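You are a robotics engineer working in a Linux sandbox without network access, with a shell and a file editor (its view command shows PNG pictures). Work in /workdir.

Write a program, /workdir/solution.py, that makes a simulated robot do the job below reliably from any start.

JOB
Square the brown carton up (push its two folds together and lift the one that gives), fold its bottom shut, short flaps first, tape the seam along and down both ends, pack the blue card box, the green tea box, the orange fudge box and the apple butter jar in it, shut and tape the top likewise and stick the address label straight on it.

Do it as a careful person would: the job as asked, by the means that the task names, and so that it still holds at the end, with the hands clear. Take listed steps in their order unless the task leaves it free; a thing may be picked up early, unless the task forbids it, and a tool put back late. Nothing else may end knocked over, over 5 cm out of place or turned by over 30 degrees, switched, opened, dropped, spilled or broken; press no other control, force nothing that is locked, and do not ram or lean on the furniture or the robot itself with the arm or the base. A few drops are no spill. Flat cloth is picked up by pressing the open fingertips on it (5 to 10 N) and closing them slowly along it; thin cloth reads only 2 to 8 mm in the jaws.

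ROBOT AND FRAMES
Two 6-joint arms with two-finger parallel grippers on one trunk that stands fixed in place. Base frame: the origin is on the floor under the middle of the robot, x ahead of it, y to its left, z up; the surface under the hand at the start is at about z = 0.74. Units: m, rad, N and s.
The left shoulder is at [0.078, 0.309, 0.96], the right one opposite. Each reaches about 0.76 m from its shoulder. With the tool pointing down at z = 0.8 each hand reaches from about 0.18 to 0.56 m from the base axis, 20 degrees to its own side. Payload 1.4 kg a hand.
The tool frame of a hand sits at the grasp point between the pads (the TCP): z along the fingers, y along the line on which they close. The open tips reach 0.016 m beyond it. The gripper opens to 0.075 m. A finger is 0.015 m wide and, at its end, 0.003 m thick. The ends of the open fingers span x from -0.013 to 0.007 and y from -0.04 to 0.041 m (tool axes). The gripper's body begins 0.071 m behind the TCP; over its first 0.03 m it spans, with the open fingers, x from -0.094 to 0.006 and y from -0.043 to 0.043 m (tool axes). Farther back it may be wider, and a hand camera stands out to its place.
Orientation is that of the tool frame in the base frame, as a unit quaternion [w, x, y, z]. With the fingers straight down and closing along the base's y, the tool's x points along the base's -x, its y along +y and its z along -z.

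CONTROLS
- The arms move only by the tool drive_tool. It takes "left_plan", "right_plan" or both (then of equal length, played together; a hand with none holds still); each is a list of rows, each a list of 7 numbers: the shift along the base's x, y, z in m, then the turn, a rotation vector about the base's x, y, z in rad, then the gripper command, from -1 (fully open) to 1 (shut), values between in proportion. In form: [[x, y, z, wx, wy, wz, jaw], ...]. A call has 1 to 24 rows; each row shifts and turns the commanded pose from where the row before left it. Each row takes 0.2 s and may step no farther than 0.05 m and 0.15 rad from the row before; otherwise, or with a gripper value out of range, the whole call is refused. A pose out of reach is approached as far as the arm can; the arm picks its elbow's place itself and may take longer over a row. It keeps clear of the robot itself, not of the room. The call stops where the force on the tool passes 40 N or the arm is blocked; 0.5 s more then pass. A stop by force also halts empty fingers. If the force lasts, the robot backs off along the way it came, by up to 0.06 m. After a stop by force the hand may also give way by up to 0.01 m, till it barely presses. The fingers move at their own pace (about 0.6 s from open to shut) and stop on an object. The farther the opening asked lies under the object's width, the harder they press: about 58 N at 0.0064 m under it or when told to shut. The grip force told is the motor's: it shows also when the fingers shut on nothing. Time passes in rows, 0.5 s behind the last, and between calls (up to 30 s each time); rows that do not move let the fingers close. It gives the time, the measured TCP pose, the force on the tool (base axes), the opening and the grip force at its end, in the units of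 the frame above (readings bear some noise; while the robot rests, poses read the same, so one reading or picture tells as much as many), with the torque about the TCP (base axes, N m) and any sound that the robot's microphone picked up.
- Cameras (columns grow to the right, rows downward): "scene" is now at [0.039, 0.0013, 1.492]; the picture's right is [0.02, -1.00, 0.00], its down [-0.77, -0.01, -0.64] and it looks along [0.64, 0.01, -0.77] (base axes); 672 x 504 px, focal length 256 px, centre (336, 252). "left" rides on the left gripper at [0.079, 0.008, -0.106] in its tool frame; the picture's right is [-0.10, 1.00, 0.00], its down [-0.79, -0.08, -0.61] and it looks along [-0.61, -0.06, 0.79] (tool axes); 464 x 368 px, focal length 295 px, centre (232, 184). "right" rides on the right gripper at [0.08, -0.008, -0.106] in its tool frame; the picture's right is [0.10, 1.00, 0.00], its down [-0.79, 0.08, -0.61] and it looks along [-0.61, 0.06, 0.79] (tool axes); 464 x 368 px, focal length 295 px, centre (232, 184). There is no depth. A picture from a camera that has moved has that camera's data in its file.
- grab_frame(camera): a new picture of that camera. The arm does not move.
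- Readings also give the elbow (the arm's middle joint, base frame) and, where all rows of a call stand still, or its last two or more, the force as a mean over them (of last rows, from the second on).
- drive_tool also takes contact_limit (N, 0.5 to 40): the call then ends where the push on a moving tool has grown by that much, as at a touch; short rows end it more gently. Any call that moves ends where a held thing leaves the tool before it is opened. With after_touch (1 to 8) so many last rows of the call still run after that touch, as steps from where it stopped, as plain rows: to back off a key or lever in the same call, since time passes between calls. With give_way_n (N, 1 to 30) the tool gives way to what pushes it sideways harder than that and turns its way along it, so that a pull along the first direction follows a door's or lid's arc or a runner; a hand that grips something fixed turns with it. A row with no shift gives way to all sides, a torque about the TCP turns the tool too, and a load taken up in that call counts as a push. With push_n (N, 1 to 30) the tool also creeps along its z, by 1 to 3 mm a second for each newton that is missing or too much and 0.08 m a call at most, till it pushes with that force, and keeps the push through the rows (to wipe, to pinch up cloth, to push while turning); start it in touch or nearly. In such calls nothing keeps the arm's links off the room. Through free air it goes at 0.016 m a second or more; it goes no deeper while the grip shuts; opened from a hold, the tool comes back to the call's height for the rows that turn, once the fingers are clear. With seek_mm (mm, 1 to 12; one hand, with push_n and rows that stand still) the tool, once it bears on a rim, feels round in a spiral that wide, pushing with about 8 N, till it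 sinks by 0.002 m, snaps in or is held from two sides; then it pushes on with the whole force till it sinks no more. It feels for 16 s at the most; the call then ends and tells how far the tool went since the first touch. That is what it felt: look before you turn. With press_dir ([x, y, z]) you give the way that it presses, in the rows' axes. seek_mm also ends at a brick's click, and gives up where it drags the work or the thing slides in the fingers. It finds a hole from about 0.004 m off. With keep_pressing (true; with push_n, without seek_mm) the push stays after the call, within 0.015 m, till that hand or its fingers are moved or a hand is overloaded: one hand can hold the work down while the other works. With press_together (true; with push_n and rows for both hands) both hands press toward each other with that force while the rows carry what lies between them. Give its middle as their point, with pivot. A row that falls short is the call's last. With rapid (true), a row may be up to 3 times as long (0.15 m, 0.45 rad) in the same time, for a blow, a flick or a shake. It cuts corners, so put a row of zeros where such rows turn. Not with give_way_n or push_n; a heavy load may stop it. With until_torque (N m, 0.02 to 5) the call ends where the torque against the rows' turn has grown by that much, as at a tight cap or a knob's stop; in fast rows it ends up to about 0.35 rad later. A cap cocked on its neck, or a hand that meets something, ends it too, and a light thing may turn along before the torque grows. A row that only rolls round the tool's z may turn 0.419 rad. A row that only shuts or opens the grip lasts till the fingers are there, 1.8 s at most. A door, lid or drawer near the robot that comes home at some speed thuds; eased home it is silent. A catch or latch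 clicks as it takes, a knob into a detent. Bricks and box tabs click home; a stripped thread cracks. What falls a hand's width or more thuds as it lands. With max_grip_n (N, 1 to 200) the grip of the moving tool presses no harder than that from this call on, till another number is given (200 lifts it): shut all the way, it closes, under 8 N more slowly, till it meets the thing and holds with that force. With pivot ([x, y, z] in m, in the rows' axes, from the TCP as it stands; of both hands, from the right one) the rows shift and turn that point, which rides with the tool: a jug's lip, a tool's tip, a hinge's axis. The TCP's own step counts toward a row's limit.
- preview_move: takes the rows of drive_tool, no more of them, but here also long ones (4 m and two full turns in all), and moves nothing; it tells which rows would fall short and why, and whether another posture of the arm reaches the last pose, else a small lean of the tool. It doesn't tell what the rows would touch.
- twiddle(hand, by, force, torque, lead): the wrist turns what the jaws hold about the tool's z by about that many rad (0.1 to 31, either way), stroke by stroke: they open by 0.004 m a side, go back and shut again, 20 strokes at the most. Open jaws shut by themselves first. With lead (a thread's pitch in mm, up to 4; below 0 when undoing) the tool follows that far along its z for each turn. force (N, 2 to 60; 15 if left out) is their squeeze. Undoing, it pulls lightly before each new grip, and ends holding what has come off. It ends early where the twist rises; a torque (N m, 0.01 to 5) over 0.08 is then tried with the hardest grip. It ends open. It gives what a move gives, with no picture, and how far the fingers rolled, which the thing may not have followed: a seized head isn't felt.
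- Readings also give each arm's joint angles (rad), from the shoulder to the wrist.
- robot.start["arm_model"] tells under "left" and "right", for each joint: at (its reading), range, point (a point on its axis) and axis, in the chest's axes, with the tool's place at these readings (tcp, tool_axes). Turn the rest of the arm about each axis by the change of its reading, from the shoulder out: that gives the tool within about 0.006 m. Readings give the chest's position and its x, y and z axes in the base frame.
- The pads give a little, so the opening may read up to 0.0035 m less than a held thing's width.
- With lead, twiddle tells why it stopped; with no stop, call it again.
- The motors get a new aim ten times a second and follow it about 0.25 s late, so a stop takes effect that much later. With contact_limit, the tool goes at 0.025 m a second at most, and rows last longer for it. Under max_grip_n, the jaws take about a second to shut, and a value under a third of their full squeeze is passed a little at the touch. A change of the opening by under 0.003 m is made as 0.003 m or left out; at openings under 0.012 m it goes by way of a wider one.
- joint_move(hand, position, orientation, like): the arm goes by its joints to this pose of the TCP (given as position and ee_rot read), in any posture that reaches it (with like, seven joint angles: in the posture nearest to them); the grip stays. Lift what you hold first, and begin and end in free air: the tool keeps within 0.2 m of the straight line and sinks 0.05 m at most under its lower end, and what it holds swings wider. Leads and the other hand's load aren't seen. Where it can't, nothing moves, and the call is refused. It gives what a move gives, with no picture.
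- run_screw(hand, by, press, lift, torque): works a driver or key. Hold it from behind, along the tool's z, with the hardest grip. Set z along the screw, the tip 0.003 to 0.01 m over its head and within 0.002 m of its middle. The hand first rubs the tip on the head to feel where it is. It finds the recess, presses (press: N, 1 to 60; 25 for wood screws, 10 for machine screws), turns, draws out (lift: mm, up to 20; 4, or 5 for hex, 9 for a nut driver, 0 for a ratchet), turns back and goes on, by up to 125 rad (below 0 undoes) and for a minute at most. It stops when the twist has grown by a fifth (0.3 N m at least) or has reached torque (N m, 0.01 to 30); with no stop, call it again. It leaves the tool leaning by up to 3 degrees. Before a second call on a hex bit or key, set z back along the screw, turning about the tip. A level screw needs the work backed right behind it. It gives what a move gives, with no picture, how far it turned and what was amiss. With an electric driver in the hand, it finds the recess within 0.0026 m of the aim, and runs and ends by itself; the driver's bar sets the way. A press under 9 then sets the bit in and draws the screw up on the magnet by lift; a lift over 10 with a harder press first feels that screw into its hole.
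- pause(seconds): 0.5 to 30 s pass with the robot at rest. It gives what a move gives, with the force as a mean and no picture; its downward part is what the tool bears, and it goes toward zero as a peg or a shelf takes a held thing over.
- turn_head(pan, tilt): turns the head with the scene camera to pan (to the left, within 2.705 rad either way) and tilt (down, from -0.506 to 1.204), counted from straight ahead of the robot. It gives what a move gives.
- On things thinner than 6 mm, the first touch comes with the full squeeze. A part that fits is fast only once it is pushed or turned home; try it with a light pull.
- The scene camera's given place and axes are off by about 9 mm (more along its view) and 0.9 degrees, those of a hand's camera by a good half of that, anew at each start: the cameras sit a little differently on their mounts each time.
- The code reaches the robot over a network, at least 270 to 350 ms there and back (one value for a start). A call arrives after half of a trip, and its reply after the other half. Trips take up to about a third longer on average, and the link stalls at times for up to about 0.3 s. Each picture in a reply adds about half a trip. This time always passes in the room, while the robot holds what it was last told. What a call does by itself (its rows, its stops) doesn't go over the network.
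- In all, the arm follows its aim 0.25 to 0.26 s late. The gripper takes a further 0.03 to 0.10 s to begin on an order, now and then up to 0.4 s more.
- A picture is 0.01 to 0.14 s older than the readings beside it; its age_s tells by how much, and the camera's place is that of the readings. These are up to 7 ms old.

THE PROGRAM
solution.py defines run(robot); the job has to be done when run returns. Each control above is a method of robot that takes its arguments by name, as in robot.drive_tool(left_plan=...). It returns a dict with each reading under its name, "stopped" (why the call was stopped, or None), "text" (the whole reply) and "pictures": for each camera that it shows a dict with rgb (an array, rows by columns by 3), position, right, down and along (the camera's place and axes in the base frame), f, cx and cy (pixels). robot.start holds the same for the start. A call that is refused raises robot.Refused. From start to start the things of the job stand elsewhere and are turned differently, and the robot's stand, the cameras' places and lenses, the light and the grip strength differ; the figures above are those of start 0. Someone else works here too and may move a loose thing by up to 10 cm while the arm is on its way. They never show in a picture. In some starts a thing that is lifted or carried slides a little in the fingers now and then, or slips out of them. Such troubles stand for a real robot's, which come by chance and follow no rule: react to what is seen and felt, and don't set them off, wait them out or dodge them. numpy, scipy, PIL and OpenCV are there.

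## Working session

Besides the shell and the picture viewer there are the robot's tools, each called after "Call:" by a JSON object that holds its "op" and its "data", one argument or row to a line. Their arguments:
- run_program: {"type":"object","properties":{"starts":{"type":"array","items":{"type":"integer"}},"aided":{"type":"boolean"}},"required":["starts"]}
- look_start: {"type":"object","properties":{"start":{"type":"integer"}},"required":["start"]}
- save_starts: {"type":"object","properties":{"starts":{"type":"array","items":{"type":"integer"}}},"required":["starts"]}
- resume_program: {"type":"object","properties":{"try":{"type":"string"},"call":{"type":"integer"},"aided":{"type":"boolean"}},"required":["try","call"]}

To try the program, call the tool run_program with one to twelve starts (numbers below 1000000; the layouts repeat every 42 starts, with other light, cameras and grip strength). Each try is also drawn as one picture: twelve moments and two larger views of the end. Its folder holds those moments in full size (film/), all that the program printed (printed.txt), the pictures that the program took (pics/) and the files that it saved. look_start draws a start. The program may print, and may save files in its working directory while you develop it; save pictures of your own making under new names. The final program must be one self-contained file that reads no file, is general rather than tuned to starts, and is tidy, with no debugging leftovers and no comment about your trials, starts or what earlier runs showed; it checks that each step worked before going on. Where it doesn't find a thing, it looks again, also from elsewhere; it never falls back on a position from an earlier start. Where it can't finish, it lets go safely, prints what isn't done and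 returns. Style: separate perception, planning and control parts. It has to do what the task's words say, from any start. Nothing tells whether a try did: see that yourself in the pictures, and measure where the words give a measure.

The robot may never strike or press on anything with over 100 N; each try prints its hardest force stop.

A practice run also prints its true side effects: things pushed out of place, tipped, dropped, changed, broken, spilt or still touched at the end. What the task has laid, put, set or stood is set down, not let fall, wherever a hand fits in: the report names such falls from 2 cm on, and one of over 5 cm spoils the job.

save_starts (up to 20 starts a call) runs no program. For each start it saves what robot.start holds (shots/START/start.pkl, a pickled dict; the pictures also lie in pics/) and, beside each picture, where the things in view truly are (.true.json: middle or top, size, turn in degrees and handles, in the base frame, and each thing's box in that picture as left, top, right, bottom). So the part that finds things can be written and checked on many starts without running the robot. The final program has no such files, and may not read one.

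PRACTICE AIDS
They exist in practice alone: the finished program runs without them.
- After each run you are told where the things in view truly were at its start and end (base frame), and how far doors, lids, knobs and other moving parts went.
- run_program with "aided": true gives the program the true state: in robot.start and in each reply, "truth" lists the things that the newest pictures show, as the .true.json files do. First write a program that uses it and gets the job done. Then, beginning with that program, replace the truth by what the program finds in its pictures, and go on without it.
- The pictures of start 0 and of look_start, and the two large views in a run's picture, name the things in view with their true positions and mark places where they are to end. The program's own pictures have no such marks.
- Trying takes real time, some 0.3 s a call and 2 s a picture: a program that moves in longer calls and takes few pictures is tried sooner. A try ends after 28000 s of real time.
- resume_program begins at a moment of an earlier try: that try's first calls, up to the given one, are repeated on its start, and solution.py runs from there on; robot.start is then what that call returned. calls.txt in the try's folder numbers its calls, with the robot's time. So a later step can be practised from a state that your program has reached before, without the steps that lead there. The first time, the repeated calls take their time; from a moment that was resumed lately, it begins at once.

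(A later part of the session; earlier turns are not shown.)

```bash
cd /workdir; sed -n 270,505p src/60_scripts.py; cat t_places.py; cat e_job.py
```

```text
                         right(V(10, 10), V(0.025, 0.012), 0, shift=np.outer((0.04, 0), UP)),
                         right(angles[2:]),
                         right(np.arange(100, 157, 8)),
                         right(V(145, 125, 100, 80, 70), V(0.005, 0.005, 0.005, 0.005, 0.03), 0))


def plan_near_flap(carton, room, *beside):
    """The right hand folds the near flap and stays astride its edge.

    An unbent flap is pushed in line with the left hand, lest the carton spin; a bent one is pressed down clear of it.
    """
    left_by, last = choices((0, 10, -10, -20), (33, 27, 40))
    boxes, bent = replace(carton, far=0).boxes(), carton.near >= 45
    shared = room.touching(*boxes[:4], boxes[6]).beside(*beside)

    def phase(angle, clear=0.003, force=1.0, extra=NIL, shift=NIL):
        lever = np.interp(angle, (30, 90), (0.063, 0.05))
        points, pushes = flap_keys(NEAR, carton.near, angle, lever, 0.01 if bent else 0.075, clear, force)
        turn = Rz(left_by) @ tilted(45 - (45 - last) * ramp(angle, 10, 80), 0, 90)
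        return shared, Path(RIGHT, points + shift, turn, OPEN, pushes + extra, (0, -OPEN / 2, 0.016)).within(carton.rim)
    return choose((left_by / 12) ** 2 + abs(last - 33) / 10,
                  phase(V(-6, -6), V(0.035, 0.015), shift=np.outer((0.04, 0), UP)),
                  phase(LONG_ARC),
                  phase(V(90), 0.002, 0, downward(14 * bent)),
                  phase(V(90, 90), V(0.01, 0.05), 0, shift=np.outer((0.005, 0.03), NEAR)))


def plan_long_flaps(carton, room, *beside):
    """While the right hand holds the near flap, the left folds the far one, pushing toward it, and holds both."""
    plan = plan_near_flap(carton, room, *beside)
    askew, left_by = choices((0, -15, 15, -30), (-48, -40, -56))
    shared = room.touching(*carton.boxes()[:4]).beside(plan.paths[2])

    def phase(angle, clear=0.003, force=1.0, extra=NIL):
        points, pushes = flap_keys(FAR, carton.far, angle, np.interp(angle, (45, 90), (0.055, 0.057)), 0.06, clear, force)
        return shared, Path(LEFT, points, Rz(askew) @ tilted(0, left_by, -90), HOLD_GAP,
                            pushes + 0.35 * pushes[..., :1] * TO_LEFT + extra, (0, HOLD_GAP / 2, 0.016)).within(carton.rim)
    plan += choose((askew / 20) ** 2 + ((left_by + 48) / 12) ** 2,
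                   phase(V(-6), 0.01), phase(LONG_ARC), phase(V(90), 0.002, 0, downward(17)))
    hold = plan.paths[-1]
    plan.paths[-1] = replace(hold, points=hold.tcp() + hold.turns @ TIP, spot=TIP)
    return plan


def plan_holding(carton, room):
    """The left hand presses down the long flaps, which may have sprung back."""
    askew, left_by = choices((0, -15, 15, -30), (-48, -40, -56))
    path = Path(LEFT, vectors(-0.002, 0.06, V(0.085, 0.05, 0.002, 0.002)), Rz(askew) @ tilted(0, left_by, -90), HOLD_GAP,
                downward([0, 0, 0, 17])).within(carton.rim)
    return choose((askew / 20) ** 2 + ((left_by + 48) / 12) ** 2, (room.touching(*carton.boxes()[:4]), path))


GUN_GRASP = Frame(V(-0.197, 0.0325, Gun.MIDDLE - 0.004), tilted(8, 0, 180))
GUN_GAP = 0.062


def in_hand(thing, grasp):
    """Points of a thing in the frame of the tool that has it by the given grasp."""
    return grasp.local(thing.frame.local(thing.points(0.06)))


def grasping(arm, frame, grasp, gap, *rises):
    """The tool at a grasp of the thing with the given frame, raised by each of the heights."""
    return Path(arm, grasp.origin, grasp.axes, gap, spot=NIL).within(frame).shifted(np.outer(rises, UP))


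def plan_gun_lift(gun, room):
    """Take the gun by its handle, as it is held for taping."""
    grasp = Frame(GUN_GRASP.origin[None, None], GUN_GRASP.axes)
    held = in_hand(gun, GUN_GRASP)
    return choose([0], (room.touching(*gun.boxes()[1:]), grasping(RIGHT, gun.frame, grasp, GUN_GAP, 0.09, 0)),
                  (room, replace(grasping(RIGHT, gun.frame, grasp, 0, 0.02, 0.1), held=held)))


def plan_gun_slide(gun, target, room):
    """Slide the gun along the table by its handle."""
    roll, lean = choices((0, 180), (10, 22, 35))
    grasp = Frame(GUN_GRASP.origin + vectors(-0.03 * (roll == 0), 0, 0), tilted(lean, 0, roll))
    frames = gun.toward(target, np.linspace(0, 1, 9))
    return (choose((lean / 30) ** 2, (room.touching(*gun.boxes()[1:]), grasping(RIGHT, gun.frame, grasp, GUN_GAP, 0.09, 0)),
                   (room, grasping(RIGHT, frames, grasp, 0, 0.002)),
                   (room, grasping(RIGHT, target.frame, grasp, GUN_GAP, 0, 0.09)))
            + sweep(room, frames.place(gun.frame.local(gun.points(0.03))[:, None])[:, 1:]))


def plan_gun_pull(gun, room):
    """Reach over the handle of a gun that is too far off and draw it nearer."""
    lean, askew = choices((20, 30, 40, 50), (0, -15, 15))
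    handle = gun.handle().at(0.03, 0, 0)
    side = -np.sign(gun.frame.local(RIGHT.root)[1])
    turn = Rz(heading(handle - RIGHT.root) + askew) @ tilted(lean)
    across = side * (0.012 + sind(lean) / cosd(lean) * V(-0.01, 0.024, 0.024, 0.024, -0.01)
                     + V(0.014, 0.014, -0.05, -0.038, -0.038))
    path = Path(RIGHT, handle + gun.frame.along(0, across, V(0.045, -0.008, -0.008, -0.008, 0.045)), turn)
    return choose((lean / 30) ** 2 + (askew / 20) ** 2, (room.touching(*gun.boxes()), path[:, :2]), (room, path[:, 2:]))


def plan_taping(carton, grasp, room):
    """Roll the tape up the right wall, along the seam and down the left wall, where it is cut."""
    rim, top = carton.rim, replace(carton, near=90, right=90, far=90, left=90).boxes()[:8]
    wall = Carton.LONG / 2 + 0.015
    upright = np.array([(0, 0, -1), (0, -1, 0), (-1, 0, 0)], float)
    held = in_hand(Gun(0, 0, 0), grasp)
    room = room.touching(*top)
    lowest, = choices((45, 48, 55))

    def phase(*keys):
        y, z, share, sideways, down = np.array(keys, float).T
        turn = Rx((lowest - 92) * share + 2) @ upright @ grasp.axes
        return room, Path(RIGHT, vectors(0, y, z), turn, 0, vectors(0, sideways, -down),
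                          grasp.local(Gun.MIDDLE * UP), held).within(rim)
    plan = choose((lowest - 45) / 2,
                  phase((-wall - 0.035, 0.03, 0, 0, 0), (-wall - 0.03, -0.05, 0, 0, 0), (-wall - 0.008, -0.053, 0, 0, 0)),
                  phase(*[(-wall, -0.053, 0, 1.5, 0)] * 2),
                  phase((-wall, -0.053, 0, 4.5, 0), (-wall, -0.011, 0, 4.5, 0)),
                  phase((-wall - 0.004, -0.008, 0, 0, 0), (-wall - 0.004, 0.012, 0, 0, 0), (-0.118, 0.02, 0, 0, 0),
                        (-0.105, 0.02, 0, 0, 0)),
                  phase((-0.105, 0.014, 0, 0, 6), (-0.03, 0.014, 0.05, 0, 6)),
                  phase((0.08, 0.014, 0.8, 0, 6), (0.098, 0.014, 0.8, 0, 6), (0.098, 0.014, 0.8, 0, 1.5)),
                  phase((0.1, 0.018, 0.8, 0, 0), (0.122, 0.018, 0.85, 0, 0), (wall + 0.006, 0.005, 0.9, 0, 0),
                        (wall + 0.006, -0.008, 1, 0, 0)),
                  phase((wall, -0.008, 1, -4.5, 0), (wall, -0.05, 1, -4.5, 0), (wall, -0.05, 0.65, -4.5, 0)),
                  phase((wall + 0.015, -0.04, 0.8, 0, 0), (wall + 0.015, 0.05, 0.6, 0, 0), (-0.12, 0.06, 0, 0, 0)))

    toward, tilt, roll, y = choices((45, 30, 60, 75), (45, 60), range(0, 360, 45), (0.05, 0.02))
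    press = Path(LEFT, vectors(0.06, y, V(0.035, 0.008, 0.002)), Rz(toward) @ tilted(-tilt, 0, roll), 0,
                 downward([0, 0, 20])).within(rim)
    gun = plan.paths[4][-1:] + plan.paths[5][:1]
    return plan + choose(10 * (0.05 - y) + (tilt - 45) / 50, (room.beside(gun.divided([4]), *plan.paths[6:]), press))


def good_grasp(good, spin, lean, left=0.0, deepest=0.022):
    depth = min(good.size[2] - 0.004, deepest) - 0.03 * np.abs(sind(left)) * (good.size[2] < 0.03)
    turn = Rz(spin) @ tilted(lean, left)
    return Frame(vectors(0, 0, good.size[2] - depth) - turn @ TIP, turn)


def with_held(plan, good):
    """The plan of taking a good and carrying it, with the good in the hand on its middle paths."""
    take = plan.paths[0]
    held = Frame(take.tcp()[-1], take.turns[-1]).local(good.points(0.03))
    plan.paths[1:-1] = [replace(path, held=held) for path in plan.paths[1:-1]]
    return plan


def plan_move(arm, good, target, room):
    """Take a good across its width and set it down elsewhere. Jaws that come askew turn it square."""
    leans = (0, 15, 30, 45, -15, -30, -45)
    spin, lean, askew, left = (choices(range(0, 360, 30), leans, [0], [0]) if good.round
                               else choices((0, 180), leans, (0, -18, 18), (0, -8, 8)))
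    meeting, grasp = good_grasp(good, spin + askew, lean, left), good_grasp(good, spin, lean, left)
    gap = min(OPEN, good.size[1] + 0.024)
    plan = choose((lean / 30) ** 2 + (askew / 12) ** 2 + (left / 6) ** 2,
                  (room, grasping(arm, good.frame, meeting, gap, 0.07, 0)),
                  (room, grasping(arm, good.frame, meeting, 0, 0.07)),
                  (room, grasping(arm, target.frame, grasp, 0, 0.07, 0)),
                  (room, grasping(arm, target.frame, grasp, gap, 0, 0.07)))
    return with_held(plan, good) + sweep(room, target.points())


# The goods go into two stacks, which leave room for the right short flap to be bent inward.
# For each: how far beyond the seam its middle is, how much the hand leans, and what it lies on.
STOWAGE = {'blue card box': (0.04, 20, None), 'green tea box': (-0.032, 0, None),
           'orange fudge box': (-0.032, 0, 'green tea box'), 'apple butter jar': (0.042, 16, 'blue card box')}
PACKING_DEPTH = 0.014


def plan_stowing(good, carton, room):
    """The right hand, which fits the carton only lengthwise, enters at the middle and goes over to a wall."""
    across, lean, under = STOWAGE[good.name]
    floor = 0.008 + sum(below.size[2] for below in GOODS if below.name == under) + good.size[1] / 2 * sind(lean)
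    over = Carton.WALL + Carton.FLAP + 0.025 - floor
    grasp = good_grasp(good, 0, 0, deepest=PACKING_DEPTH)
    more, = choices((0, 6, 12, 18))

    def phase(gap, shares, rises):
        leans = lean * np.interp(rises, (0.07, over), (1, 0.4)) + more * ramp(rises, 0.03, over)
        frames = carton.frame.child(vectors(across * shares, 0.01, floor + rises), Ry(-leans) @ Rz(-90))
        return room, grasping(RIGHT, frames, grasp, gap, 0)
    return choose((more / 12) ** 2, phase(0, V(0.3, 0.4, 1, 1), V(over, 0.07, 0.03, 0)),
                  phase(good.size[1] + 0.01, V(1, 1, 0.4, 0.3) - V(0, 0.01, 0, 0) * lean, V(0, 0.025, 0.07, over)))


def plan_packing(good, carton, room):
    """Take a good from the table and stow it."""
    spin, = choices(range(0, 360, 30) if good.round else (0, 180))
    grasp, outside = good_grasp(good, spin, 0, deepest=PACKING_DEPTH), room.holding(*carton.boxes())
    plan = choose(0 * spin, (outside, grasping(RIGHT, good.frame, grasp, min(OPEN, good.size[1] + 0.024), 0.07, 0)),
                  (outside, grasping(RIGHT, good.frame, grasp, 0, 0.07)))
    return with_held(plan + plan_stowing(good, carton, room), good)


def plan_labelling(feeder, carton, room):
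    """The left hand draws the label off and lays it beside the seam; the right holds it while the left lets go."""
    rim, top = carton.rim.child(V(0, 0, Carton.CARD / 2)), carton.boxes()
    askew, roll, half, lean = choices((0, 15, -15, 30, -30, 45), (-90, 90), (-1, 1), (78, 68, 58))
    hold = vectors(-LABEL[0] / 2 + 0.016, 0.018 * sind(askew) * 2, 0)

    def at_feeder(gap, back, up):
        turn = Rz(-askew) @ tilted(lean, 0, roll)
        points = hold + vectors(-np.array(back) * cosd(askew), np.array(back) * sind(askew), up)
        return room.holding(*top).touching(feeder.boxes()[0]), Path(LEFT, points, turn, gap).within(feeder.label())

    def at_carton(gap, back, up):
        label = rim.child(vectors(0.032 * half, 0.008, 0), Rz(-90))
        points = hold + vectors(-np.array(back) * cosd(askew), np.array(back) * sind(askew), up)
        return (room.holding(feeder.boxes()[0]).touching(*top),
                Path(LEFT, points, Rz(-askew) @ tilted(68, 0, roll), gap).within(label))
    plan = choose((askew / 15) ** 2 + (roll > 0) / 2 + ((78 - lean) / 10) ** 2,
                  at_feeder(0.026, (0.05, 0.036, 0), (0.03, 0, 0)),
                  at_feeder(0, (0.01, 0.03, 0.05, 0.05), (0.003, 0.013, 0.043, 0.11)),
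                  at_carton(0, (-0.014, -0.014, -0.008, -0.003, 0), (0.11, 0.068, 0.04, 0.02, 0.007)),
                  at_carton(0.009, (0, 0.03, 0.06), (0.011, 0.014, 0.06)))
    laid = plan.paths[2][-1:]
    spot = rim.at(np.sign(rim.local(laid.points[0])[0]) * 0.032, -0.025, 0)
    return plan + plan_dabs([spot], room.holding(feeder.boxes()[0]).touching(*top).beside(laid))


def plan_dabs(spots, room):
    """The right hand's shut fingers press on one spot after another; rubbing would drag the carton along."""
    lean, left, roll = choices((15, 30, 40, -30), (0, 15), (0, 45, 90, -45, -90))
    points = np.concatenate([spot + np.outer((0.018, 0.002, 0, 0, 0.002, 0.018), UP) for spot in spots])
    points[[0, -1], 2] += 0.025
    path = Path(RIGHT, points, tilted(lean, left, roll), 0, downward(np.tile((0, 0, 7, 8, 0, 0), len(spots))))
    return choose((lean / 60) ** 2, (room, path))


def plan_smoothing(label, carton, room):
    """Press the label down all over, from its middle outward."""
    along, across = np.repeat((-0.015, -0.045, 0.015, 0.045), 2), 0.022 * V(1, -1, -1, 1, 1, -1, -1, 1)
    return plan_dabs(label.frame.at(across, along, Carton.WALL + Carton.CARD), room.touching(*carton.boxes()))

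from core import *
import pickle,time,sys
LAY=pickle.load(open('layouts.pkl','rb'))
def scene(n):
    tb,lf,fd,gun,ct,*G=LAY[n]; ct=Carton(*ct); tb=Table(*tb)
    lf=Leaflet(*lf) if lf else Leaflet(tb.x+.42,tb.y-.02,0)
    gun=Gun(*gun) if gun else Gun(max(tb.x+.36,ct.x+.14),ct.y-.43,0)
    return Scene(tb,lf,None,Feeder(*fd),gun,ct,{g.name:replace(g,x=x,y=y,yaw=w) for g,(x,y,w) in zip(GOODS,G)})
import core,collections
_cheapest=core.cheapest
def cheapest(options,planner,compare=10):
    C=collections.Counter()
    def p(o):
        try: return planner(o)
        except Setback as e: C[str(e)[:60]]+=1; raise
    try: return _cheapest(options,p,compare)
    except Setback:
        if len(options)>2: raise Setback(str(dict(C)))
        raise
core.cheapest=cheapest
f=lambda t:'%2.0f %3.0f %3.0f'%(t.x*100,t.y*100,t.yaw)
if __name__=='__main__':
  for n in map(int,sys.argv[1:]) if sys.argv[1:] else range(42):
    import os; E=eval(os.environ.get('E','[0]*6')); C=Calibration(); u=np.r_[np.radians(E)/C.ZEROS,0,0,0]
    for a in ARMS: a.errors=C.errors(a,np.r_[[0]*6,u,u])
    S=scene(n); t=time.time(); out='%2d '%n
    try:
        d=min(.64-S.leaflet.x,.036)
        if d>=.01:
            try: plan_leaflet_push(S.leaflet,d,S.room(S.leaflet)); S.leaflet=replace(S.leaflet,x=S.leaflet.x+d); out+='P'
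            except Setback as e: out+='[%s]'%e
        out+=' L%3.0f,%3.0f '%(S.leaflet.x*1000,(S.table.x+.65-S.leaflet.x)*1000)
        P=choose_places(S); z=plan_squaring(P.flat,S.room(S.carton,S.gun,*S.goods.values())); out+='c%.0f '%z.cost; out+=' | '.join(f(c) for c in(P.flat,P.upturned,P.lying,P.upright))+(' stay' if P.flat is S.carton else '     ')
        home=S.gun; c0=S.carton; S.carton=P.flat
        if in_the_way(S.gun,P.opening):
            try: S.gun=plan_gun_parking(S,P.needed,P.upturned); out+=' g1'
            except Setback: S.gun=plan_gun_parking(S,P.opening); out+=' g0'
        S.carton=P.upturned
        try: g=plan_gun_parking(S,P.sealing,P.upturned); out+=' g2' if g is not S.gun else ''; S.gun=g; out+=' '+f(g)
        except Setback: out+=' PULL'
        S.carton=c0; out+=' clear '
        for g in sorted(S.goods.values(),key=lambda g:-g.y):
            if in_the_way(g,P.needed): S.goods[g.name],pl=plan_clearing(g,S,P.needed); out+=g.name[0]+pl.paths[0].arm.name[0].upper()
        S.carton=P.upright; out+=' pack '
        for name in STOWAGE:
            g=S.goods[name]
            try: plan_packing(g,S.carton,S.room(g,S.carton)); out+=name[0]
            except Setback:
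                try: plan_passing(g,S)
                except Setback:
                    for o in list(S.goods.values()):
                        if o is not g and in_the_way(o,STAGE): S.goods[o.name],_=plan_clearing(o,S,STAGE); out+='(%s)'%o.name[0]
                    plan_passing(g,S)
                out+=name[0].upper()
            del S.goods[name]
    except Setback as e:
        import traceback; out+=' !! %s %s'%(e,[fr.name for fr in traceback.extract_tb(e.__traceback__)][1:3])
    print(out,'%.0fs'%(time.time()-t),flush=True)
import builtins
def print(*a,**k):
    s=' '.join(map(str,a)); open('log.txt','a').write(s+'\n')
    if PEEK or FINE or s[0] not in ' #': builtins.print(*(['@%d'%ROBOT.n] if s[0] not in ' #' else []),s[:700])
class DevEye(Eye):
    def thing(s,thing,view=None):
        try: seen=Eye.thing(s,thing,view)
        except Setback: seen=None
        t=true_thing(ROBOT.truth,thing)
        if t and (seen is None or seen.apart(t)>.006 or abs(wrapped(seen.yaw-t.yaw,180))>4 and not getattr(t,'round',0)): print(' ~',thing.name[:5],diff(seen,t))
        if seen is None and not(ORACLE and t): raise Setback('not seen')
        return t if ORACLE and t else seen
    def carton(s,shapes,view=None,**free):
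        try: seen=Eye.carton(s,shapes,view,**free)
        except Setback: seen=None
        t,e=true_carton(ROBOT.truth,replace(shapes[0],shear=seen.shear) if seen and free else shapes[0])
        if t: print(' C',brief(t),'res%.0f'%(e*1000) if e>.004 else '','~',diff(seen,t),'s%.0f'%seen.shear if seen and free else '')
        if seen is None and not(ORACLE and t): raise Setback('not seen')
        if ORACLE and t:
            like=seen if seen and seen.standing==t.standing else shapes[0]
            s.scene.carton=replace(like,x=t.x,y=t.y,yaw=t.yaw,standing=t.standing,shear=t.shear if free else like.shear)
        return s.scene.carton
    def confirm(s,thing,arm=None):
        try: Eye.confirm(s,thing,arm); moved=False
        except Setback: moved=True
        t,e=true_carton(ROBOT.truth,thing) if isinstance(thing,Carton) else (true_thing(ROBOT.truth,thing),0)
        if moved or t and t.apart(thing)>.006: print(' c',ROBOT.n,thing.name[:6],'MOVED' if moved else '',diff(t,thing),'res%.0f'%(e*1000) if e>.004 else '')
        if (moved if not(ORACLE and t) else t.apart(thing)>.014): raise Setback('moved')
    def gun_grasp(s,before):
        g=Eye.gun_grasp(s,before); print(' grasp',(g.origin-GUN_GRASP.origin)[0]*1000//1,np.degrees(turn_between(GUN_GRASP.axes,g.axes)[1])//1); return g
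def peek(d,tag,arms):
    ROBOT.grab_frame(camera='scene'); S=ROBOT.job.scene; t,e=true_carton(ROBOT.truth,S.carton); W=S.carton.frame.axes
    o=' '.join(a.name[0]+str(np.int32(np.round(W.T@d.error(a)*1000))).replace(' ',',').replace(',,',',').replace(',,',',').replace('[,','[') for a in arms)
    print('  ',ROBOT.n,tag,o,(brief(t) if e<.012 else TILT) if t else '','res%.0f'%(e*1000) if t and .012>e>.004 else '',*extra(d),*(d.heard-{''})); 
def extra(d):
    T=ROBOT.truth; S=ROBOT.job.scene; rim=S.carton.rim
    if d.load[RIGHT] and 'red tape gun' in T and d.key[RIGHT].spot[0]>.1:
        t=T['red tape gun']; G=d.pose(RIGHT).axes@GUN_GRASP.axes.T; v=V(*t['centre'])-t['handles'][0]; a=G@V(.0935,.017,0); G=turn_of(np.cross(a,v)/length(a)/length(v))@G
        c=true_carton(T,S.carton)[0]; rim=c.rim if c else rim; p=rim.local(V(*t['centre'])+G@V(.1405,-.0495,0))
        yield 'roller %d,%d,%d'%tuple(p*1000)+' off %d,%d,%d'%tuple(1000*rim.axes.T@(rim.place(p)-d.where(RIGHT,d.key[RIGHT].spot)))
    if ROBOT.note.startswith('pack'):
        t=T.get(ROBOT.note[9:])
        if t: yield 'good %d,%d,%d'%tuple(1000*S.carton.frame.local(V(*t['centre'])))+' y%d t%d'%(wrapped(t['yaw']-S.carton.yaw-90,180),t['tilt'])
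    if ROBOT.note.startswith('stick') and 'address label' in T:
        t=T['address label']; yield 'label %d,%d,%d'%tuple(1000*rim.local(V(*t['centre'])))+' y%d t%d'%(wrapped(t['yaw']-S.carton.yaw,180),t['tilt'])
def on(names): return any(ROBOT.note.startswith(k) for k in names.split(',') if k)
_follow,_command=Driver.follow,Driver.command
def follow(s,*paths,**k):
    import sys
    line=sys._getframe(1); s.inside=True
    try: _follow(s,*paths,**k)
    finally:
        s.inside=False
        if on(PEEK) and line.f_code.co_name!='relax': peek(s,([n for n,v in line.f_locals.items() if v is paths[0]]+['.'])[0],[p.arm for p in paths])
def command(s,paths,**k):
    _command(s,paths,**k)
    if on(FINE) and getattr(s,'inside',0): peek(s,'-',[p.arm for p in paths])
Driver.follow,Driver.command=follow,command
class DevJob(Job):
    def attempt(s,name,step):
        if s.skip and name!=s.skip: return True
        s.skip=None; ROBOT.note=name; s.eye.latest=None; s.driver.reading.pop('pictures',0); s.driver.reading.pop('truth',0); s.driver.reading.pop('arm_model',0)
        ROBOT.checks[name]=(ROBOT.n,dumps((s,[a.errors for a in ARMS])))
        if name==STOP: raise KeyboardInterrupt
        print('#',name,ROBOT.n,'%.0fs'%ROBOT.last['time']); s.TRIES=TRIES
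        return Job.attempt(s,name,step)
    def recover(s):
        if TRIES>1: Job.recover(s)
def run(robot):
    global ROBOT
    ROBOT=Dev(robot)
    if CHECK:
        job,errors=loads(base64.b64decode(CHECK[2])); job.skip=CHECK[0]
        for k,v in vars(DevJob(ROBOT)).items(): job.__dict__.setdefault(k,v)
        for k,v in vars(DevEye(job.driver)).items(): job.eye.__dict__.setdefault(k,v)
        job.driver.heard=set(); job.driver.__dict__.setdefault('bracing',None); ROBOT.job=job
        for a,e in zip(ARMS,errors): a.errors=e
        exec(FIX)
    else:
        job=DevJob(ROBOT); job.skip=None; job.eye=DevEye(job.driver)
    ROBOT.job=job
    try: job.run()
    except KeyboardInterrupt: pass
    except Exception: print(traceback.format_exc()[-900:])
    ROBOT.save()
```

```bash
cd /workdir; cp -r src src_100; cat > /tmp/e1.py <<'EOF'
from ed import *
sub('70',"self.heard = set()","self.heard = Counter()")
sub('60',"phase((-wall, -0.053, 0, 4.5, 0), (-wall, -0.011, 0, 4.5, 0)),","phase((-wall, -0.053, 0, 6, 0), (-wall, -0.011, 0, 6, 0)),")
sub('60',"phase((wall, -0.008, 1, -4.5, 0), (wall, -0.05, 1, -4.5, 0), (wall, -0.05, 0.65, -4.5, 0)),","phase((wall, -0.008, 1, -6.5, 0), (wall, -0.05, 1, -6.5, 0), (wall, -0.05, 0.65, -5, 0)),")
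between('80',"        driver.follow(approach, step=0.012, every=3, steer=[RIGHT])\n        self.eye.confirm(self.scene.carton)\n        driver.follow(touch","        roll(corner.shifted(felt))",
'''
        def roll_wall(path, **options):
            """The left hand takes up half of the push."""
            hold = driver.key[LEFT]
            driver.follow(replace(hold, pushes=hold.pushes - path.pushes[0] / 2))
            roll(path, **options)
            driver.relax(RIGHT)
            driver.follow(hold)
        driver.follow(approach, step=0.012, every=3, steer=[RIGHT])
        self.eye.confirm(self.scene.carton)
        driver.heard.clear()
        for _ in range(2):
            driver.follow(approach[-1:], step=0.012, every=3, steer=[RIGHT])
            driver.follow(touch, every=1, press=[RIGHT])
            felt = driver.felt(RIGHT)
            roll_wall(wall.shifted(felt))
            if driver.heard['rip'] > 1:         # the tape rips off the roll as it sticks
                break
        self.wall_taped |= driver.heard['rip'] > 0
''')
sub('80',"""        roll(down.shifted(felt), until='snap')
        driver.relax(RIGHT)
""","""        roll_wall(down.shifted(felt), until='snap')
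""")
EOF
cat ed.py; head -30 src/10_geometry.py
```

```text
def sub(f,a,b,n=1):
    f='/workdir/'+f if '/' in f or f.endswith('.py') else __import__('glob').glob('/workdir/src/%s_*.py'%f)[0]
    s=open(f).read(); assert s.count(a)>=1,(f,a); assert n!=1 or s.count(a)==1,('many',f,a); open(f,'w').write(s.replace(a,b))
def between(f,a,b,new):
    """replace from the start of a up to (not including) b"""
    f='/workdir/'+f if '/' in f or f.endswith('.py') else __import__('glob').glob('/workdir/src/%s_*.py'%f)[0]
    s=open(f).read(); assert s.count(a)==1,(f,a,s.count(a)); i=s.index(a); j=s.index(b,i+1) if b else len(s); open(f,'w').write(s[:i]+new+s[j:])
"""Erect a flat carton, tape its bottom, pack four goods, tape its top and label it.

Parts: geometry, robot model, things, perception, planning, control, the job.
Units are m, N and s; joint angles are in rad and all other angles in degrees.
A carton's frame has x pointing away from the robot, y along the seam to the left, z up.
"""
import itertools
import re
from contextlib import suppress
from dataclasses import dataclass, field, replace

import cv2
import numpy as np
from scipy.optimize import least_squares
from scipy.spatial import cKDTree
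from scipy.spatial.transform import Rotation


class Setback(Exception):
    """A step did not go as it should; it may be tried again."""


# ======================================================================================
# Geometry
# ======================================================================================

def V(*values):
    return np.array(values, float)
```

```bash
cd /workdir; cat >> /tmp/e1.py <<'EOF'
sub('10',"import re\n","import re\nfrom collections import Counter\n")
sub('e_job.py',"*(d.heard-{''})","*[f'{k}x{n}' for k,n in d.heard.items() if k]")
sub('e_job.py',"job.driver.heard=set()","job.driver.heard=Counter()")
EOF
PYTHONPATH=/workdir python /tmp/e1.py && python build.py e_job.py ORACLE=False TRIES=4; cat > t_stage.py <<'EOF'
from t_places import *
import os,traceback
E=eval(os.environ.get('E','[0]*6')); C=Calibration(); u=np.r_[np.radians(E)/C.ZEROS,0,0,0]
for a in ARMS: a.errors=C.errors(a,np.r_[[0]*6,u,u])
n=int(sys.argv[1]); S=scene(n); print(S.table,S.leaflet,S.feeder,S.carton,S.gun,sep='\n')
def cheapest(options,planner,compare=10):
    C=collections.defaultdict(list)
    def p(o):
        try: return planner(o)
        except Setback as e:
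            tb=[fr for fr in traceback.extract_tb(e.__traceback__)]
            if hasattr(o,'x'): C[str(e)[:40]+' '+'/'.join('%s:%d'%(fr.name,fr.lineno) for fr in tb[2:-1])].append((o.x,o.y,o.yaw))
            raise
    try: return _cheapest(options,p,compare)
    except Setback:
        if len(options)>2:
            print(planner.__name__)
            for k,v in C.items(): v=np.array(v); print(' ',len(v),k,v.min(0).round(2),v.max(0).round(2))
        raise
core.cheapest=cheapest
d=min(.64-S.leaflet.x,.036)
if d>=.01: S.leaflet=replace(S.leaflet,x=S.leaflet.x+d)
P=choose_places(S); print(*[f(c) for c in(P.flat,P.upturned,P.lying,P.upright)],sep=' | ')
EOF
export OMP_NUM_THREADS=1; (E='[0,0,0,-6,2,4]' timeout 300 python t_stage.py 0 2>&1 | grep -v '^  File\|^    ' & E='[0,0,0,-6,2,4]' timeout 300 python t_stage.py 12 2>&1 | grep -v '^  File\|^    '; wait)
```

```text
Table(x=np.float64(0.25261707533216704), y=np.float64(-0.31182108468701064), yaw=np.float64(0.24775285242693204))
Leaflet(x=np.float64(0.6685065709572915), y=np.float64(-0.32735366237912333), yaw=-11.0)
Feeder(x=np.float64(0.6859366653067555), y=np.float64(0.061813668317347255), yaw=4.0)
Carton(x=np.float64(0.47597114317029976), y=np.float64(-0.3095), yaw=-30.0, standing=False, shear=2.0, near=0.0, right=0.0, far=0.0, left=0.0, tail_shut=False)
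Gun(x=np.float64(0.6711148164589792), y=np.float64(-0.7080686287932191), yaw=np.float64(0.9963680325611145))
Traceback (most recent call last):
NameError: name '_cheapest' is not defined. Did you mean: 'cheapest'?
Table(x=np.float64(0.3115445049128638), y=np.float64(-0.24878456140523086), yaw=np.float64(-0.11523196084890419))
Leaflet(x=np.float64(0.7463487434605136), y=np.float64(-0.2895430325894633), yaw=np.float64(-3.779449876944902))
Feeder(x=np.float64(0.7377469697872808), y=np.float64(0.034381499375038295), yaw=-8.0)
Carton(x=np.float64(0.4876645768238595), y=np.float64(-0.21848412045323162), yaw=-7.0, standing=False, shear=2.0, near=0.0, right=0.0, far=0.0, left=0.0, tail_shut=False)
Gun(x=np.float64(0.6715445049128638), y=np.float64(-0.6484841204532317), yaw=0)
Traceback (most recent call last):
NameError: name '_cheapest' is not defined. Did you mean: 'cheapest'?
```

```bash
cd /workdir; sed -i 's/^import os,traceback/import os,traceback\nfrom t_places import _cheapest/' t_stage.py; export OMP_NUM_THREADS=1; (E='[0,0,0,-6,2,4]' timeout 300 python t_stage.py 0 2>&1 | grep -v '^  File\|^    \|np.float' > /tmp/a0 & E='[0,0,0,-6,2,4]' timeout 300 python t_stage.py 12 2>&1 | grep -v '^  File\|^    \|np.float' > /tmp/a12; wait); cat /tmp/a0 /tmp/a12; cat src/20_robot.py
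```

```text
at_bottom
  45 the left hand has no room for the move plan_sealing:1745/plan_taping:1611 [ 0.4 -0.2 28. ] [ 0.5 -0.  36. ]
  179 the place is too near the table's edge plan_sealing:1741 [ 0.3 -0.2 28. ] [ 0.4 -0.  36. ]
  108 the right hand has no room for the move plan_tumble:1400/plan_ends:1381 [ 0.4 -0.2 28. ] [ 0.5 -0.1 36. ]
  89 the right hand has no reach for the move plan_sealing:1742/plan_steadying:1445 [ 0.5 -0.1 28. ] [ 0.5 -0.  36. ]
  47 the right hand has no reach for the move plan_tumble:1400/plan_ends:1381 [ 0.3 -0.2 28. ] [ 0.5 -0.2 36. ]
Traceback (most recent call last):
core.Setback: the right hand has no reach for the move
squaring
  379 the place is too near the table's edge  [  0.4  -0.3 -30. ] [ 0.5 -0.  15. ]
  554 the left hand has no reach for the move plan_drag:1291 [  0.4  -0.3 -20. ] [ 0.5 -0.  15. ]
  146 there is no room to move the thing plan_squaring:1330 [  0.4  -0.3 -20. ] [ 0.5 -0.  15. ]
  346 there is no room to move the thing  [  0.4  -0.3 -20. ] [ 0.5 -0.  15. ]
  23 the right hand has no room for the move plan_squaring:1325 [  0.5  -0.2 -10. ] [ 0.5 -0.  15. ]
  8 the right hand has no reach for the move plan_squaring:1325 [ 0.4 -0.3 10. ] [ 0.5 -0.2 15. ]
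  2 the left hand has no room for the move plan_raising:1359 [ 0.4 -0.3 10. ] [ 0.4 -0.2 15. ]
  109 there is no room to move the thing plan_raising:1367 [  0.4  -0.3 -20. ] [ 0.5 -0.  15. ]
  2 the left hand has no room for the move plan_squaring:1308 [ 0.4 -0.3 15. ] [ 0.4 -0.3 15. ]
Traceback (most recent call last):
core.Setback: there is no room to move the thing
# ======================================================================================
# Robot model
# ======================================================================================

DOWN = np.diag([-1.0, 1.0, -1.0])       # fingers down, closing along y, camera toward the robot
TIP = V(0, 0, 0.016)                    # fingertips in the tool frame
OPEN = 0.075
PLATFORM = BASE.box((-0.3, -0.45, 0.6), (0.16, 0.45, 0.893))
TRUNK = BASE.box((-0.1, -0.06, 0.8), (0.055, 0.06, 1.6))

# Balls round one half of a hand: x, y, z, radius and the share of the opening added to y.
HALF_HAND = np.array(
    [(0, .001, .013, .004, .5), (-.002, .003, -.003, .007, .5), (-.004, .005, -.022, .01, .5),
     (-.005, .009, -.042, .012, .5), (-.028, .008, -.048, .012, .5), (-.006, .011, -.06, .013, .5),
     (-.035, .011, -.062, .012, .5), (-.062, .011, -.066, .01, .5)]
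    + [ball for x in (-.009, -.044, -.079)
       for ball in ((x, .03, -.086, .017, 0), (x, .016, -.08, .012, .5))])
HAND = np.vstack([np.stack([HALF_HAND, HALF_HAND * (1, -1, 1, 1, -1)], 1).reshape(-1, 5),
                  [(-.044, 0, -.115, .032, 0), (-.044, 0, -.15, .032, 0), (.08, 0, -.11, .018, 0),
                   (.045, 0, -.115, .009, 0), (.015, 0, -.115, .009, 0)]])
# The ends of the shut fingers: back and front edge, half the thickness and z of some sections.
SECTIONS = [np.array([(x, y, z) for x in (back, front) for y in (-half, half)])
            for back, front, half, z in ((-.005, .005, .002, .016), (-.011, .006, .004, .006),
                                         (-.028, .006, .011, -.019), (-.058, .006, .02, -.045))]
SHUT_FINGERS = [np.vstack(pair) for pair in zip(SECTIONS, SECTIONS[1:])]
FINGER_BALLS = 8                        # the first balls of HAND cover the ends of the fingers
CAMERA_BALL = len(HAND) - 3


class Arm:
    """Kinematics and bulk of one arm; every method also takes stacks of poses.

    Joints are told as the motors read them. The links stand otherwise, by their sag and by errors
    (of each joint's zero, then of the arm's place) that are found by calibration.
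    """

    LOW = V(-2.583, -1.536, 0.035, -1.536, 0.035, -2.059)
    HIGH = V(3.019, 2.059, 3.054, 1.536, 3.107, 2.059)
    STIFFNESS = V(80, 80, 80, 10, 10, 10)
    FLEX = V(0, 0.0008, 0.0009, 0.007, 0.017, 0)
    UPPER, FORE, CRANK, LINK = 0.264, np.hypot(0.245, 0.06), np.arctan2(0.06, 0.245), 0.074
    WRIST_TO_TCP = V(0.0439, 0, 0.1663)
    RADII = V(0.032, 0.035, 0.04, 0.075, 0.05, 0.033, 0.036, 0.03, *[0.04] * 6)
    PARKED = V(-1.5, -0.4, 1.95, 0.9, np.pi / 2, 0)

    def __init__(self, name, side):
        self.name, self.side = name, side
        self.root = V(0.06, 0.3 * side, 0.96)
        self.errors = np.zeros(9)

    def sag(self, joints):
        _, lift, bend, nod, sway, _ = np.moveaxis(joints, -1, 0)
        pitch = lift + bend + nod - np.pi / 2
        at_nod = np.cos(pitch) * (1.09 + 0.62 * np.sin(sway))
        at_bend = at_nod + 4.9 * np.sin(lift + bend - self.CRANK)
        return self.FLEX * np.stack([0 * lift, at_bend + 8.4 * np.sin(lift), at_bend, at_nod,
                                     0.62 * np.cos(sway) * np.sin(pitch), 0 * lift], -1)

    def chain(self, joints, errors=None):
        """TCP, tool axes, and a point on and the direction of each joint's axis."""
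        errors = self.errors if errors is None else errors
        tcp, turn, points, axes = self.ideal(joints + errors[:6] + self.sag(joints))
        return tcp + errors[6:], turn, points + errors[6:], axes

    def ideal(self, joints):
        """The chain as the robot reckons it."""
        swing, lift, bend, nod, sway, roll = np.moveaxis(joints, -1, 0)[..., None]
        out = turned(Rz(np.degrees(-self.side * swing[..., 0])), V(1, 0, 0))
        across = np.cross(UP, out)
        shoulder = self.root + 0.02 * out
        elbow = shoulder + self.UPPER * (np.sin(lift) * out + np.cos(lift) * UP)
        fore = lift + bend - self.CRANK
        knuckle = elbow + self.FORE * (np.sin(fore) * out + np.cos(fore) * UP)
        pitch = lift + bend + nod - np.pi / 2
        link, top = np.cos(pitch) * out - np.sin(pitch) * UP, np.sin(pitch) * out + np.cos(pitch) * UP
        wrist = knuckle + self.LINK * link
        z = np.sin(sway) * link - self.side * np.cos(sway) * across
        x = -np.cos(roll) * top - self.side * np.sin(roll) * np.cross(top, z)
        turn = np.stack([x, np.cross(z, x), z], -1)
        points = np.stack([self.root + 0 * out, shoulder, elbow, knuckle, wrist, wrist], -2)
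        axes = np.stack([-self.side * UP + 0 * out, across, across, across,
                         self.side * top, -self.side * z], -2)
        return wrist + turn @ self.WRIST_TO_TCP, turn, points, axes

    def solve(self, tcp, turn):
        """Joint angles for a pose, and their margin from the limits (below 0: out of reach)."""
        wrist = tcp - turn @ self.WRIST_TO_TCP - self.root - self.errors[6:]
        swing = np.arctan2(wrist[..., 1], wrist[..., 0])
        out = vectors(np.cos(swing), np.sin(swing), 0)
        x, z = turn[..., 0], turn[..., 2]
        sway = np.arcsin(np.clip((z * np.cross(UP, out)).sum(-1), -1, 1))
        pitch = np.arctan2(-z[..., 2], (z * out).sum(-1))
        far = length(wrist[..., :2]) - 0.02 - self.LINK * np.cos(pitch)
        high = wrist[..., 2] + self.LINK * np.sin(pitch)
        span = np.hypot(far, high)
        cosine = (span ** 2 - self.UPPER ** 2 - self.FORE ** 2) / (2 * self.UPPER * self.FORE)
        bend = np.arccos(np.clip(cosine, -1, 1))
        lift = np.arctan2(far, high) - np.arctan2(self.FORE * np.sin(bend),
                                                  self.UPPER + self.FORE * np.cos(bend))
        top = out * np.sin(pitch)[..., None] + UP * np.cos(pitch)[..., None]
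        roll = np.arctan2((x * np.cross(top, z)).sum(-1), -(x * top).sum(-1))
        joints = np.stack([-self.side * swing, lift, bend + self.CRANK,
                           pitch - lift - bend - self.CRANK + np.pi / 2,
                           np.pi / 2 + self.side * sway, -self.side * roll], -1)
        joints = joints - self.errors[:6] - self.sag(joints)
        margin = np.minimum(joints - self.LOW, self.HIGH - joints).min(-1)
        margin = np.minimum(margin, (self.UPPER + self.FORE - 0.004 - span) * 10)
        return joints, np.minimum(margin, (length(wrist[..., :2]) - 0.08) * 5)

    def jacobian(self, joints, spot):
        """Shift of a spot on the tool for each joint (6 by 3)."""
        tcp, turn, points, axes = self.chain(joints)
        return np.cross(axes, (tcp + turn @ spot)[..., None, :] - points)

    def balls(self, joints, gap=0.0, held=None, ideal=False):
        """Centres and radii of balls round the hand, what it holds and the arm, in this order."""
        tcp, turn, points, axes = self.ideal(joints) if ideal else self.chain(joints)
        carried = HAND[:, :4] + np.outer(HAND[:, 4], V(0, gap, 0, 0))
        if held is not None:
            carried = np.vstack([carried, np.c_[held, np.full(len(held), 0.004)]])
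        _, shoulder, elbow, knuckle, wrist, _ = np.moveaxis(points, -2, 0)
        bow = np.cross(knuckle - elbow, axes[..., 2, :]) * 0.055 / self.FORE
        top = self.side * axes[..., 4, :]
        links = [wrist, (wrist + knuckle) / 2, knuckle, elbow, elbow + bow,
                 wrist + 0.04 * top, wrist + 0.07 * top, 0.75 * wrist + 0.25 * knuckle + 0.06 * top]
        links += [elbow + (knuckle - elbow) * t + bow * (1 - t) for t in (0.15, 0.35, 0.55, 0.75)]
        links += [shoulder + (elbow - shoulder) * t for t in (0.5, 0.75)]
        centres = tcp[..., None, :] + carried[:, :3] @ np.swapaxes(turn, -1, -2)
        return (np.concatenate([centres, np.stack(links, -2)], -2),
                np.r_[carried[:, 3], self.RADII])

    def leeway(self, aims, gap=0.0, held=None):
        """How far a command stays from those that the robot, by its own reckoning, holds to meet its body."""
        centres, radii = self.balls(aims, gap, held, ideal=True)
        radii[CAMERA_BALL] += 0.012
        return (np.minimum(PLATFORM.distance(centres), TRUNK.distance(centres)) - radii).min(-1)


LEFT, RIGHT = ARMS = Arm('left', 1), Arm('right', -1)


def other(arm):
    return RIGHT if arm is LEFT else LEFT
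```

```bash
cd /workdir; cat t_map.py; cat > t_map2.py <<'EOF'
from t_places import *
import os,traceback
E=eval(os.environ.get('E','[0]*6')); C=Calibration(); u=np.r_[np.radians(E)/C.ZEROS,0,0,0]
for a in ARMS: a.errors=C.errors(a,np.r_[[0]*6,u,u])
R=Room([BASE.box((0.1,-1,0),(1.2,1,TABLE_Z))],[]) if 1 else None
S=scene(int(os.environ.get('N',0))); R=S.room(S.carton,S.gun,*S.goods.values())
def st(c):
    o=''
    def t(ch,fn):
        nonlocal o
        try: r=fn(); o+='.'; return r
        except Setback as e: o+=ch if 'reach' in str(e) else ch.upper()
    p=t('s',lambda:plan_steadying(c,c,R))
    sh=t('h',lambda:plan_short_flaps(c,R,*([p.paths[2][-1:]] if p else [])))
    b=[sh.paths[2]] if sh else []
    t('n',lambda:plan_near_flap(c,R,*b)); t('l',lambda:plan_long_flaps(replace(c,near=SPRUNG),R,*b))
    t('g',lambda:plan_taping(c,GUN_GRASP,R))
    if not c.tail_shut: t('t',lambda:plan_tumble(replace(c,**SHUT),Carton(0.48,-0.12,5),Room([],[])))
    return o
top=sys.argv[1]=='top'
for yaw in map(float,sys.argv[2:]):
    ys=np.arange(-.05,-.22,-.02); print('yaw',yaw,*['%6.0f'%(y*100) for y in ys])
    for x in np.arange(.39,.51,.015): print('   %.3f'%x,*[st(Carton(x,y,yaw,standing=True,shear=90,tail_shut=top)).rjust(6) for y in ys],flush=True)
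EOF
export OMP_NUM_THREADS=1; (E='[0,0,0,-6,2,4]' timeout 500 python t_map2.py bottom 28 36 > /tmp/a0 & E='[0,0,0,0,0,0]' timeout 500 python t_map2.py bottom 28 36 > /tmp/a12; wait); cat /tmp/a0 /tmp/a12
```

```text
from core import *
import sys,time
np.set_printoptions(precision=3,suppress=True,linewidth=200)
room=Room([],Table(.15,-.2,0).boxes())
def closing(c): return plan_steadying(c,c,room)+(p:=plan_short_flaps(c,room,plan_steadying(c,c,room).paths[2][-1:]))+plan_near_flap(c,room,p.paths[2])+plan_long_flaps(replace(c,near=53),room,p.paths[2])
S=lambda c,shut:replace(c,standing=True,shear=90,tail_shut=shut)
SH=dict(near=90,far=90,left=90,right=90)
def either(f): return cheapest([(0,a) for a in ARMS],f)[1]
F={'steady1':lambda c:plan_steadying(S(c,False),S(c,False),room),'steady2':lambda c:plan_steadying(S(c,True),S(c,True),room),'sq':lambda c:plan_squaring(c,room),
 'raise1':lambda c:plan_raising(replace(c,shear=90),Carton(.435,-.11,34),room),
 'raise1to':lambda c:plan_raising(Carton(.443,-.15,2,shear=90),c,room),
 'raise3':lambda c:plan_raising(replace(c,shear=90,tail_shut=True),Carton(.435,-.15,28),room),
 'close1':lambda c:closing(S(c,False)),'close2':lambda c:closing(S(c,True)),
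 'tape1':lambda c:plan_taping(S(c,False),GUN_GRASP,room),'tape2':lambda c:plan_taping(S(c,True),GUN_GRASP,room),
 'pack':lambda c:sum((plan_packing(replace(g,x=c.x-.08,y=c.y+.24,yaw=120),S(c,True),room) for g in GOODS),Plan()),'label':lambda c:plan_labelling(Feeder(.6,.14,0),replace(S(c,True),**SH),room),
 'gun':lambda c:plan_gun_lift(Gun(c.x+.1,c.y-.4,c.yaw),room),
 'tumble':lambda c:plan_tumble(replace(S(c,False),**SH),Carton(.43,-.11,10),room),
 'tumbleto':lambda c:plan_tumble(replace(S(Carton(.40,-.13,30),False),**SH),c,room)}
def show(name,yaws,xs=np.arange(.33,.52,.03),ys=np.arange(-.04,-.26,-.03)):
    t=time.time(); print(name,'yaws',yaws,'y',ys)
    for x in xs:
        row=[]
        for yaw in yaws:
            for y in ys:
                try: row.append('%3.0f'%F[name](Carton(x,y,yaw)).cost)
                except Setback as e: e=str(e); row.append(' '+('l' if 'left' in e else 'r' if 'right' in e else 't')+('#' if 'room' in e else '.'))
            row.append(' |')
        print('%.2f'%x,''.join(row))
    print('%.2f s each'%((time.time()-t)/len(xs)/len(ys)/len(yaws)))
if __name__=='__main__':
    for a in sys.argv[1:]:
        n,y=a.split(':'); show(n,eval(y+','))
yaw 28.0     -5     -7     -9    -11    -13    -15    -17    -19    -21
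   0.390 ....G. ....G. ....G. ....G. ....G. ....G. ....G. ....G. ....G.
   0.405 ....G. ....G. ....G. ....G. ....G. ....G. ....G. ....G. ....GT
   0.420 ....G. ....G. ....G. ....G. ....G. ....G. ....G. ....GT .....T
   0.435 ....G. ....G. ....G. ....G. ....G. ....G. ....G. ....GT ....GT
   0.450 ....G. ....G. ....G. ....G. ....G. ....G. ....G. ....GT ...LGT
   0.465 ....G. ....G. ....G. ....G. ....G. ....G. ....G. ....GT ...LGT
   0.480 s...G. s...G. s...G. ....G. ....G. ....G. ....G. ....GT s..LGT
   0.495 s...G. s...G. s...G. s...G. s...G. s...G. s...GT s...GT s..LGT
yaw 36.0     -5     -7     -9    -11    -13    -15    -17    -19    -21
   0.390 ....G. ....G. ....G. ...... ...... ...... ...... ...... .....T
   0.405 ....G. ....G. ....G. ....G. ...... ...... ...... .....T .....T
   0.420 ....G. ....G. ....G. ....G. ....G. ...... .....T .....T .....T
   0.435 ....G. ....G. ....G. ....G. ....G. ...... .....T .....T .....T
   0.450 ....G. ....G. ....G. ....G. ....G. ....G. .....T .....T .....T
   0.465 s...G. s...G. s...G. s...G. s...G. s...G. s....T s....T s....T
   0.480 s...G. s...G. s...G. s...G. s...G. s...G. s....T s....T sh.LGT
   0.495 s...G. s...G. s...G. s...G. s...G. s...GT s...GT sh..GT sh.LGT
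yaw 28.0     -5     -7     -9    -11    -13    -15    -17    -19    -21
   0.390 ....G. ....G. ....G. ....G. ....G. ....G. ....G. ...L.. ...L..
   0.405 ....G. ....G. ....G. ....G. ....G. ....G. ....G. ....G. ...L.T
   0.420 ....G. ....G. ....G. ....G. ....G. ....G. ....G. ....GT .....T
   0.435 ....G. ....G. ....G. ....G. ....G. ....G. ....G. ....GT .....T
   0.450 ....G. ....G. ....G. ....G. ....G. ....G. ....G. ....GT .....T
   0.465 ....G. ....G. ....G. ....G. ....G. ....G. ....G. ....GT ....GT
   0.480 ....G. ....G. ....G. ....G. ....G. ....G. ....G. ....GT ....GT
   0.495 s...G. ....G. ....G. ....G. ....G. ....G. ....G. ....GT ....GT
yaw 36.0     -5     -7     -9    -11    -13    -15    -17    -19    -21
   0.390 ....G. ...... ...... ...... ...... ...L.. ...L.. ...l.. ..nl.T
   0.405 ....G. ...... ...... ...... ...... ...... ...... ...L.T ...l.T
   0.420 ....G. ....G. ....G. ...... ...... ...... ...... .....T .....T
   0.435 ....G. ....G. ....G. ....G. ...... ...... .....T .....T .....T
   0.450 ....G. ....G. ....G. ....G. ....G. ...... .....T .....T .....T
   0.465 ....G. ....G. ....G. ....G. ....G. ...... .....T .....T .....T
   0.480 s...G. s...G. ....G. ....G. ....G. ....G. .....T .....T .....T
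   0.495 s...G. s...G. s...G. s...G. s...G. s...G. s...GT s....T s....T
```

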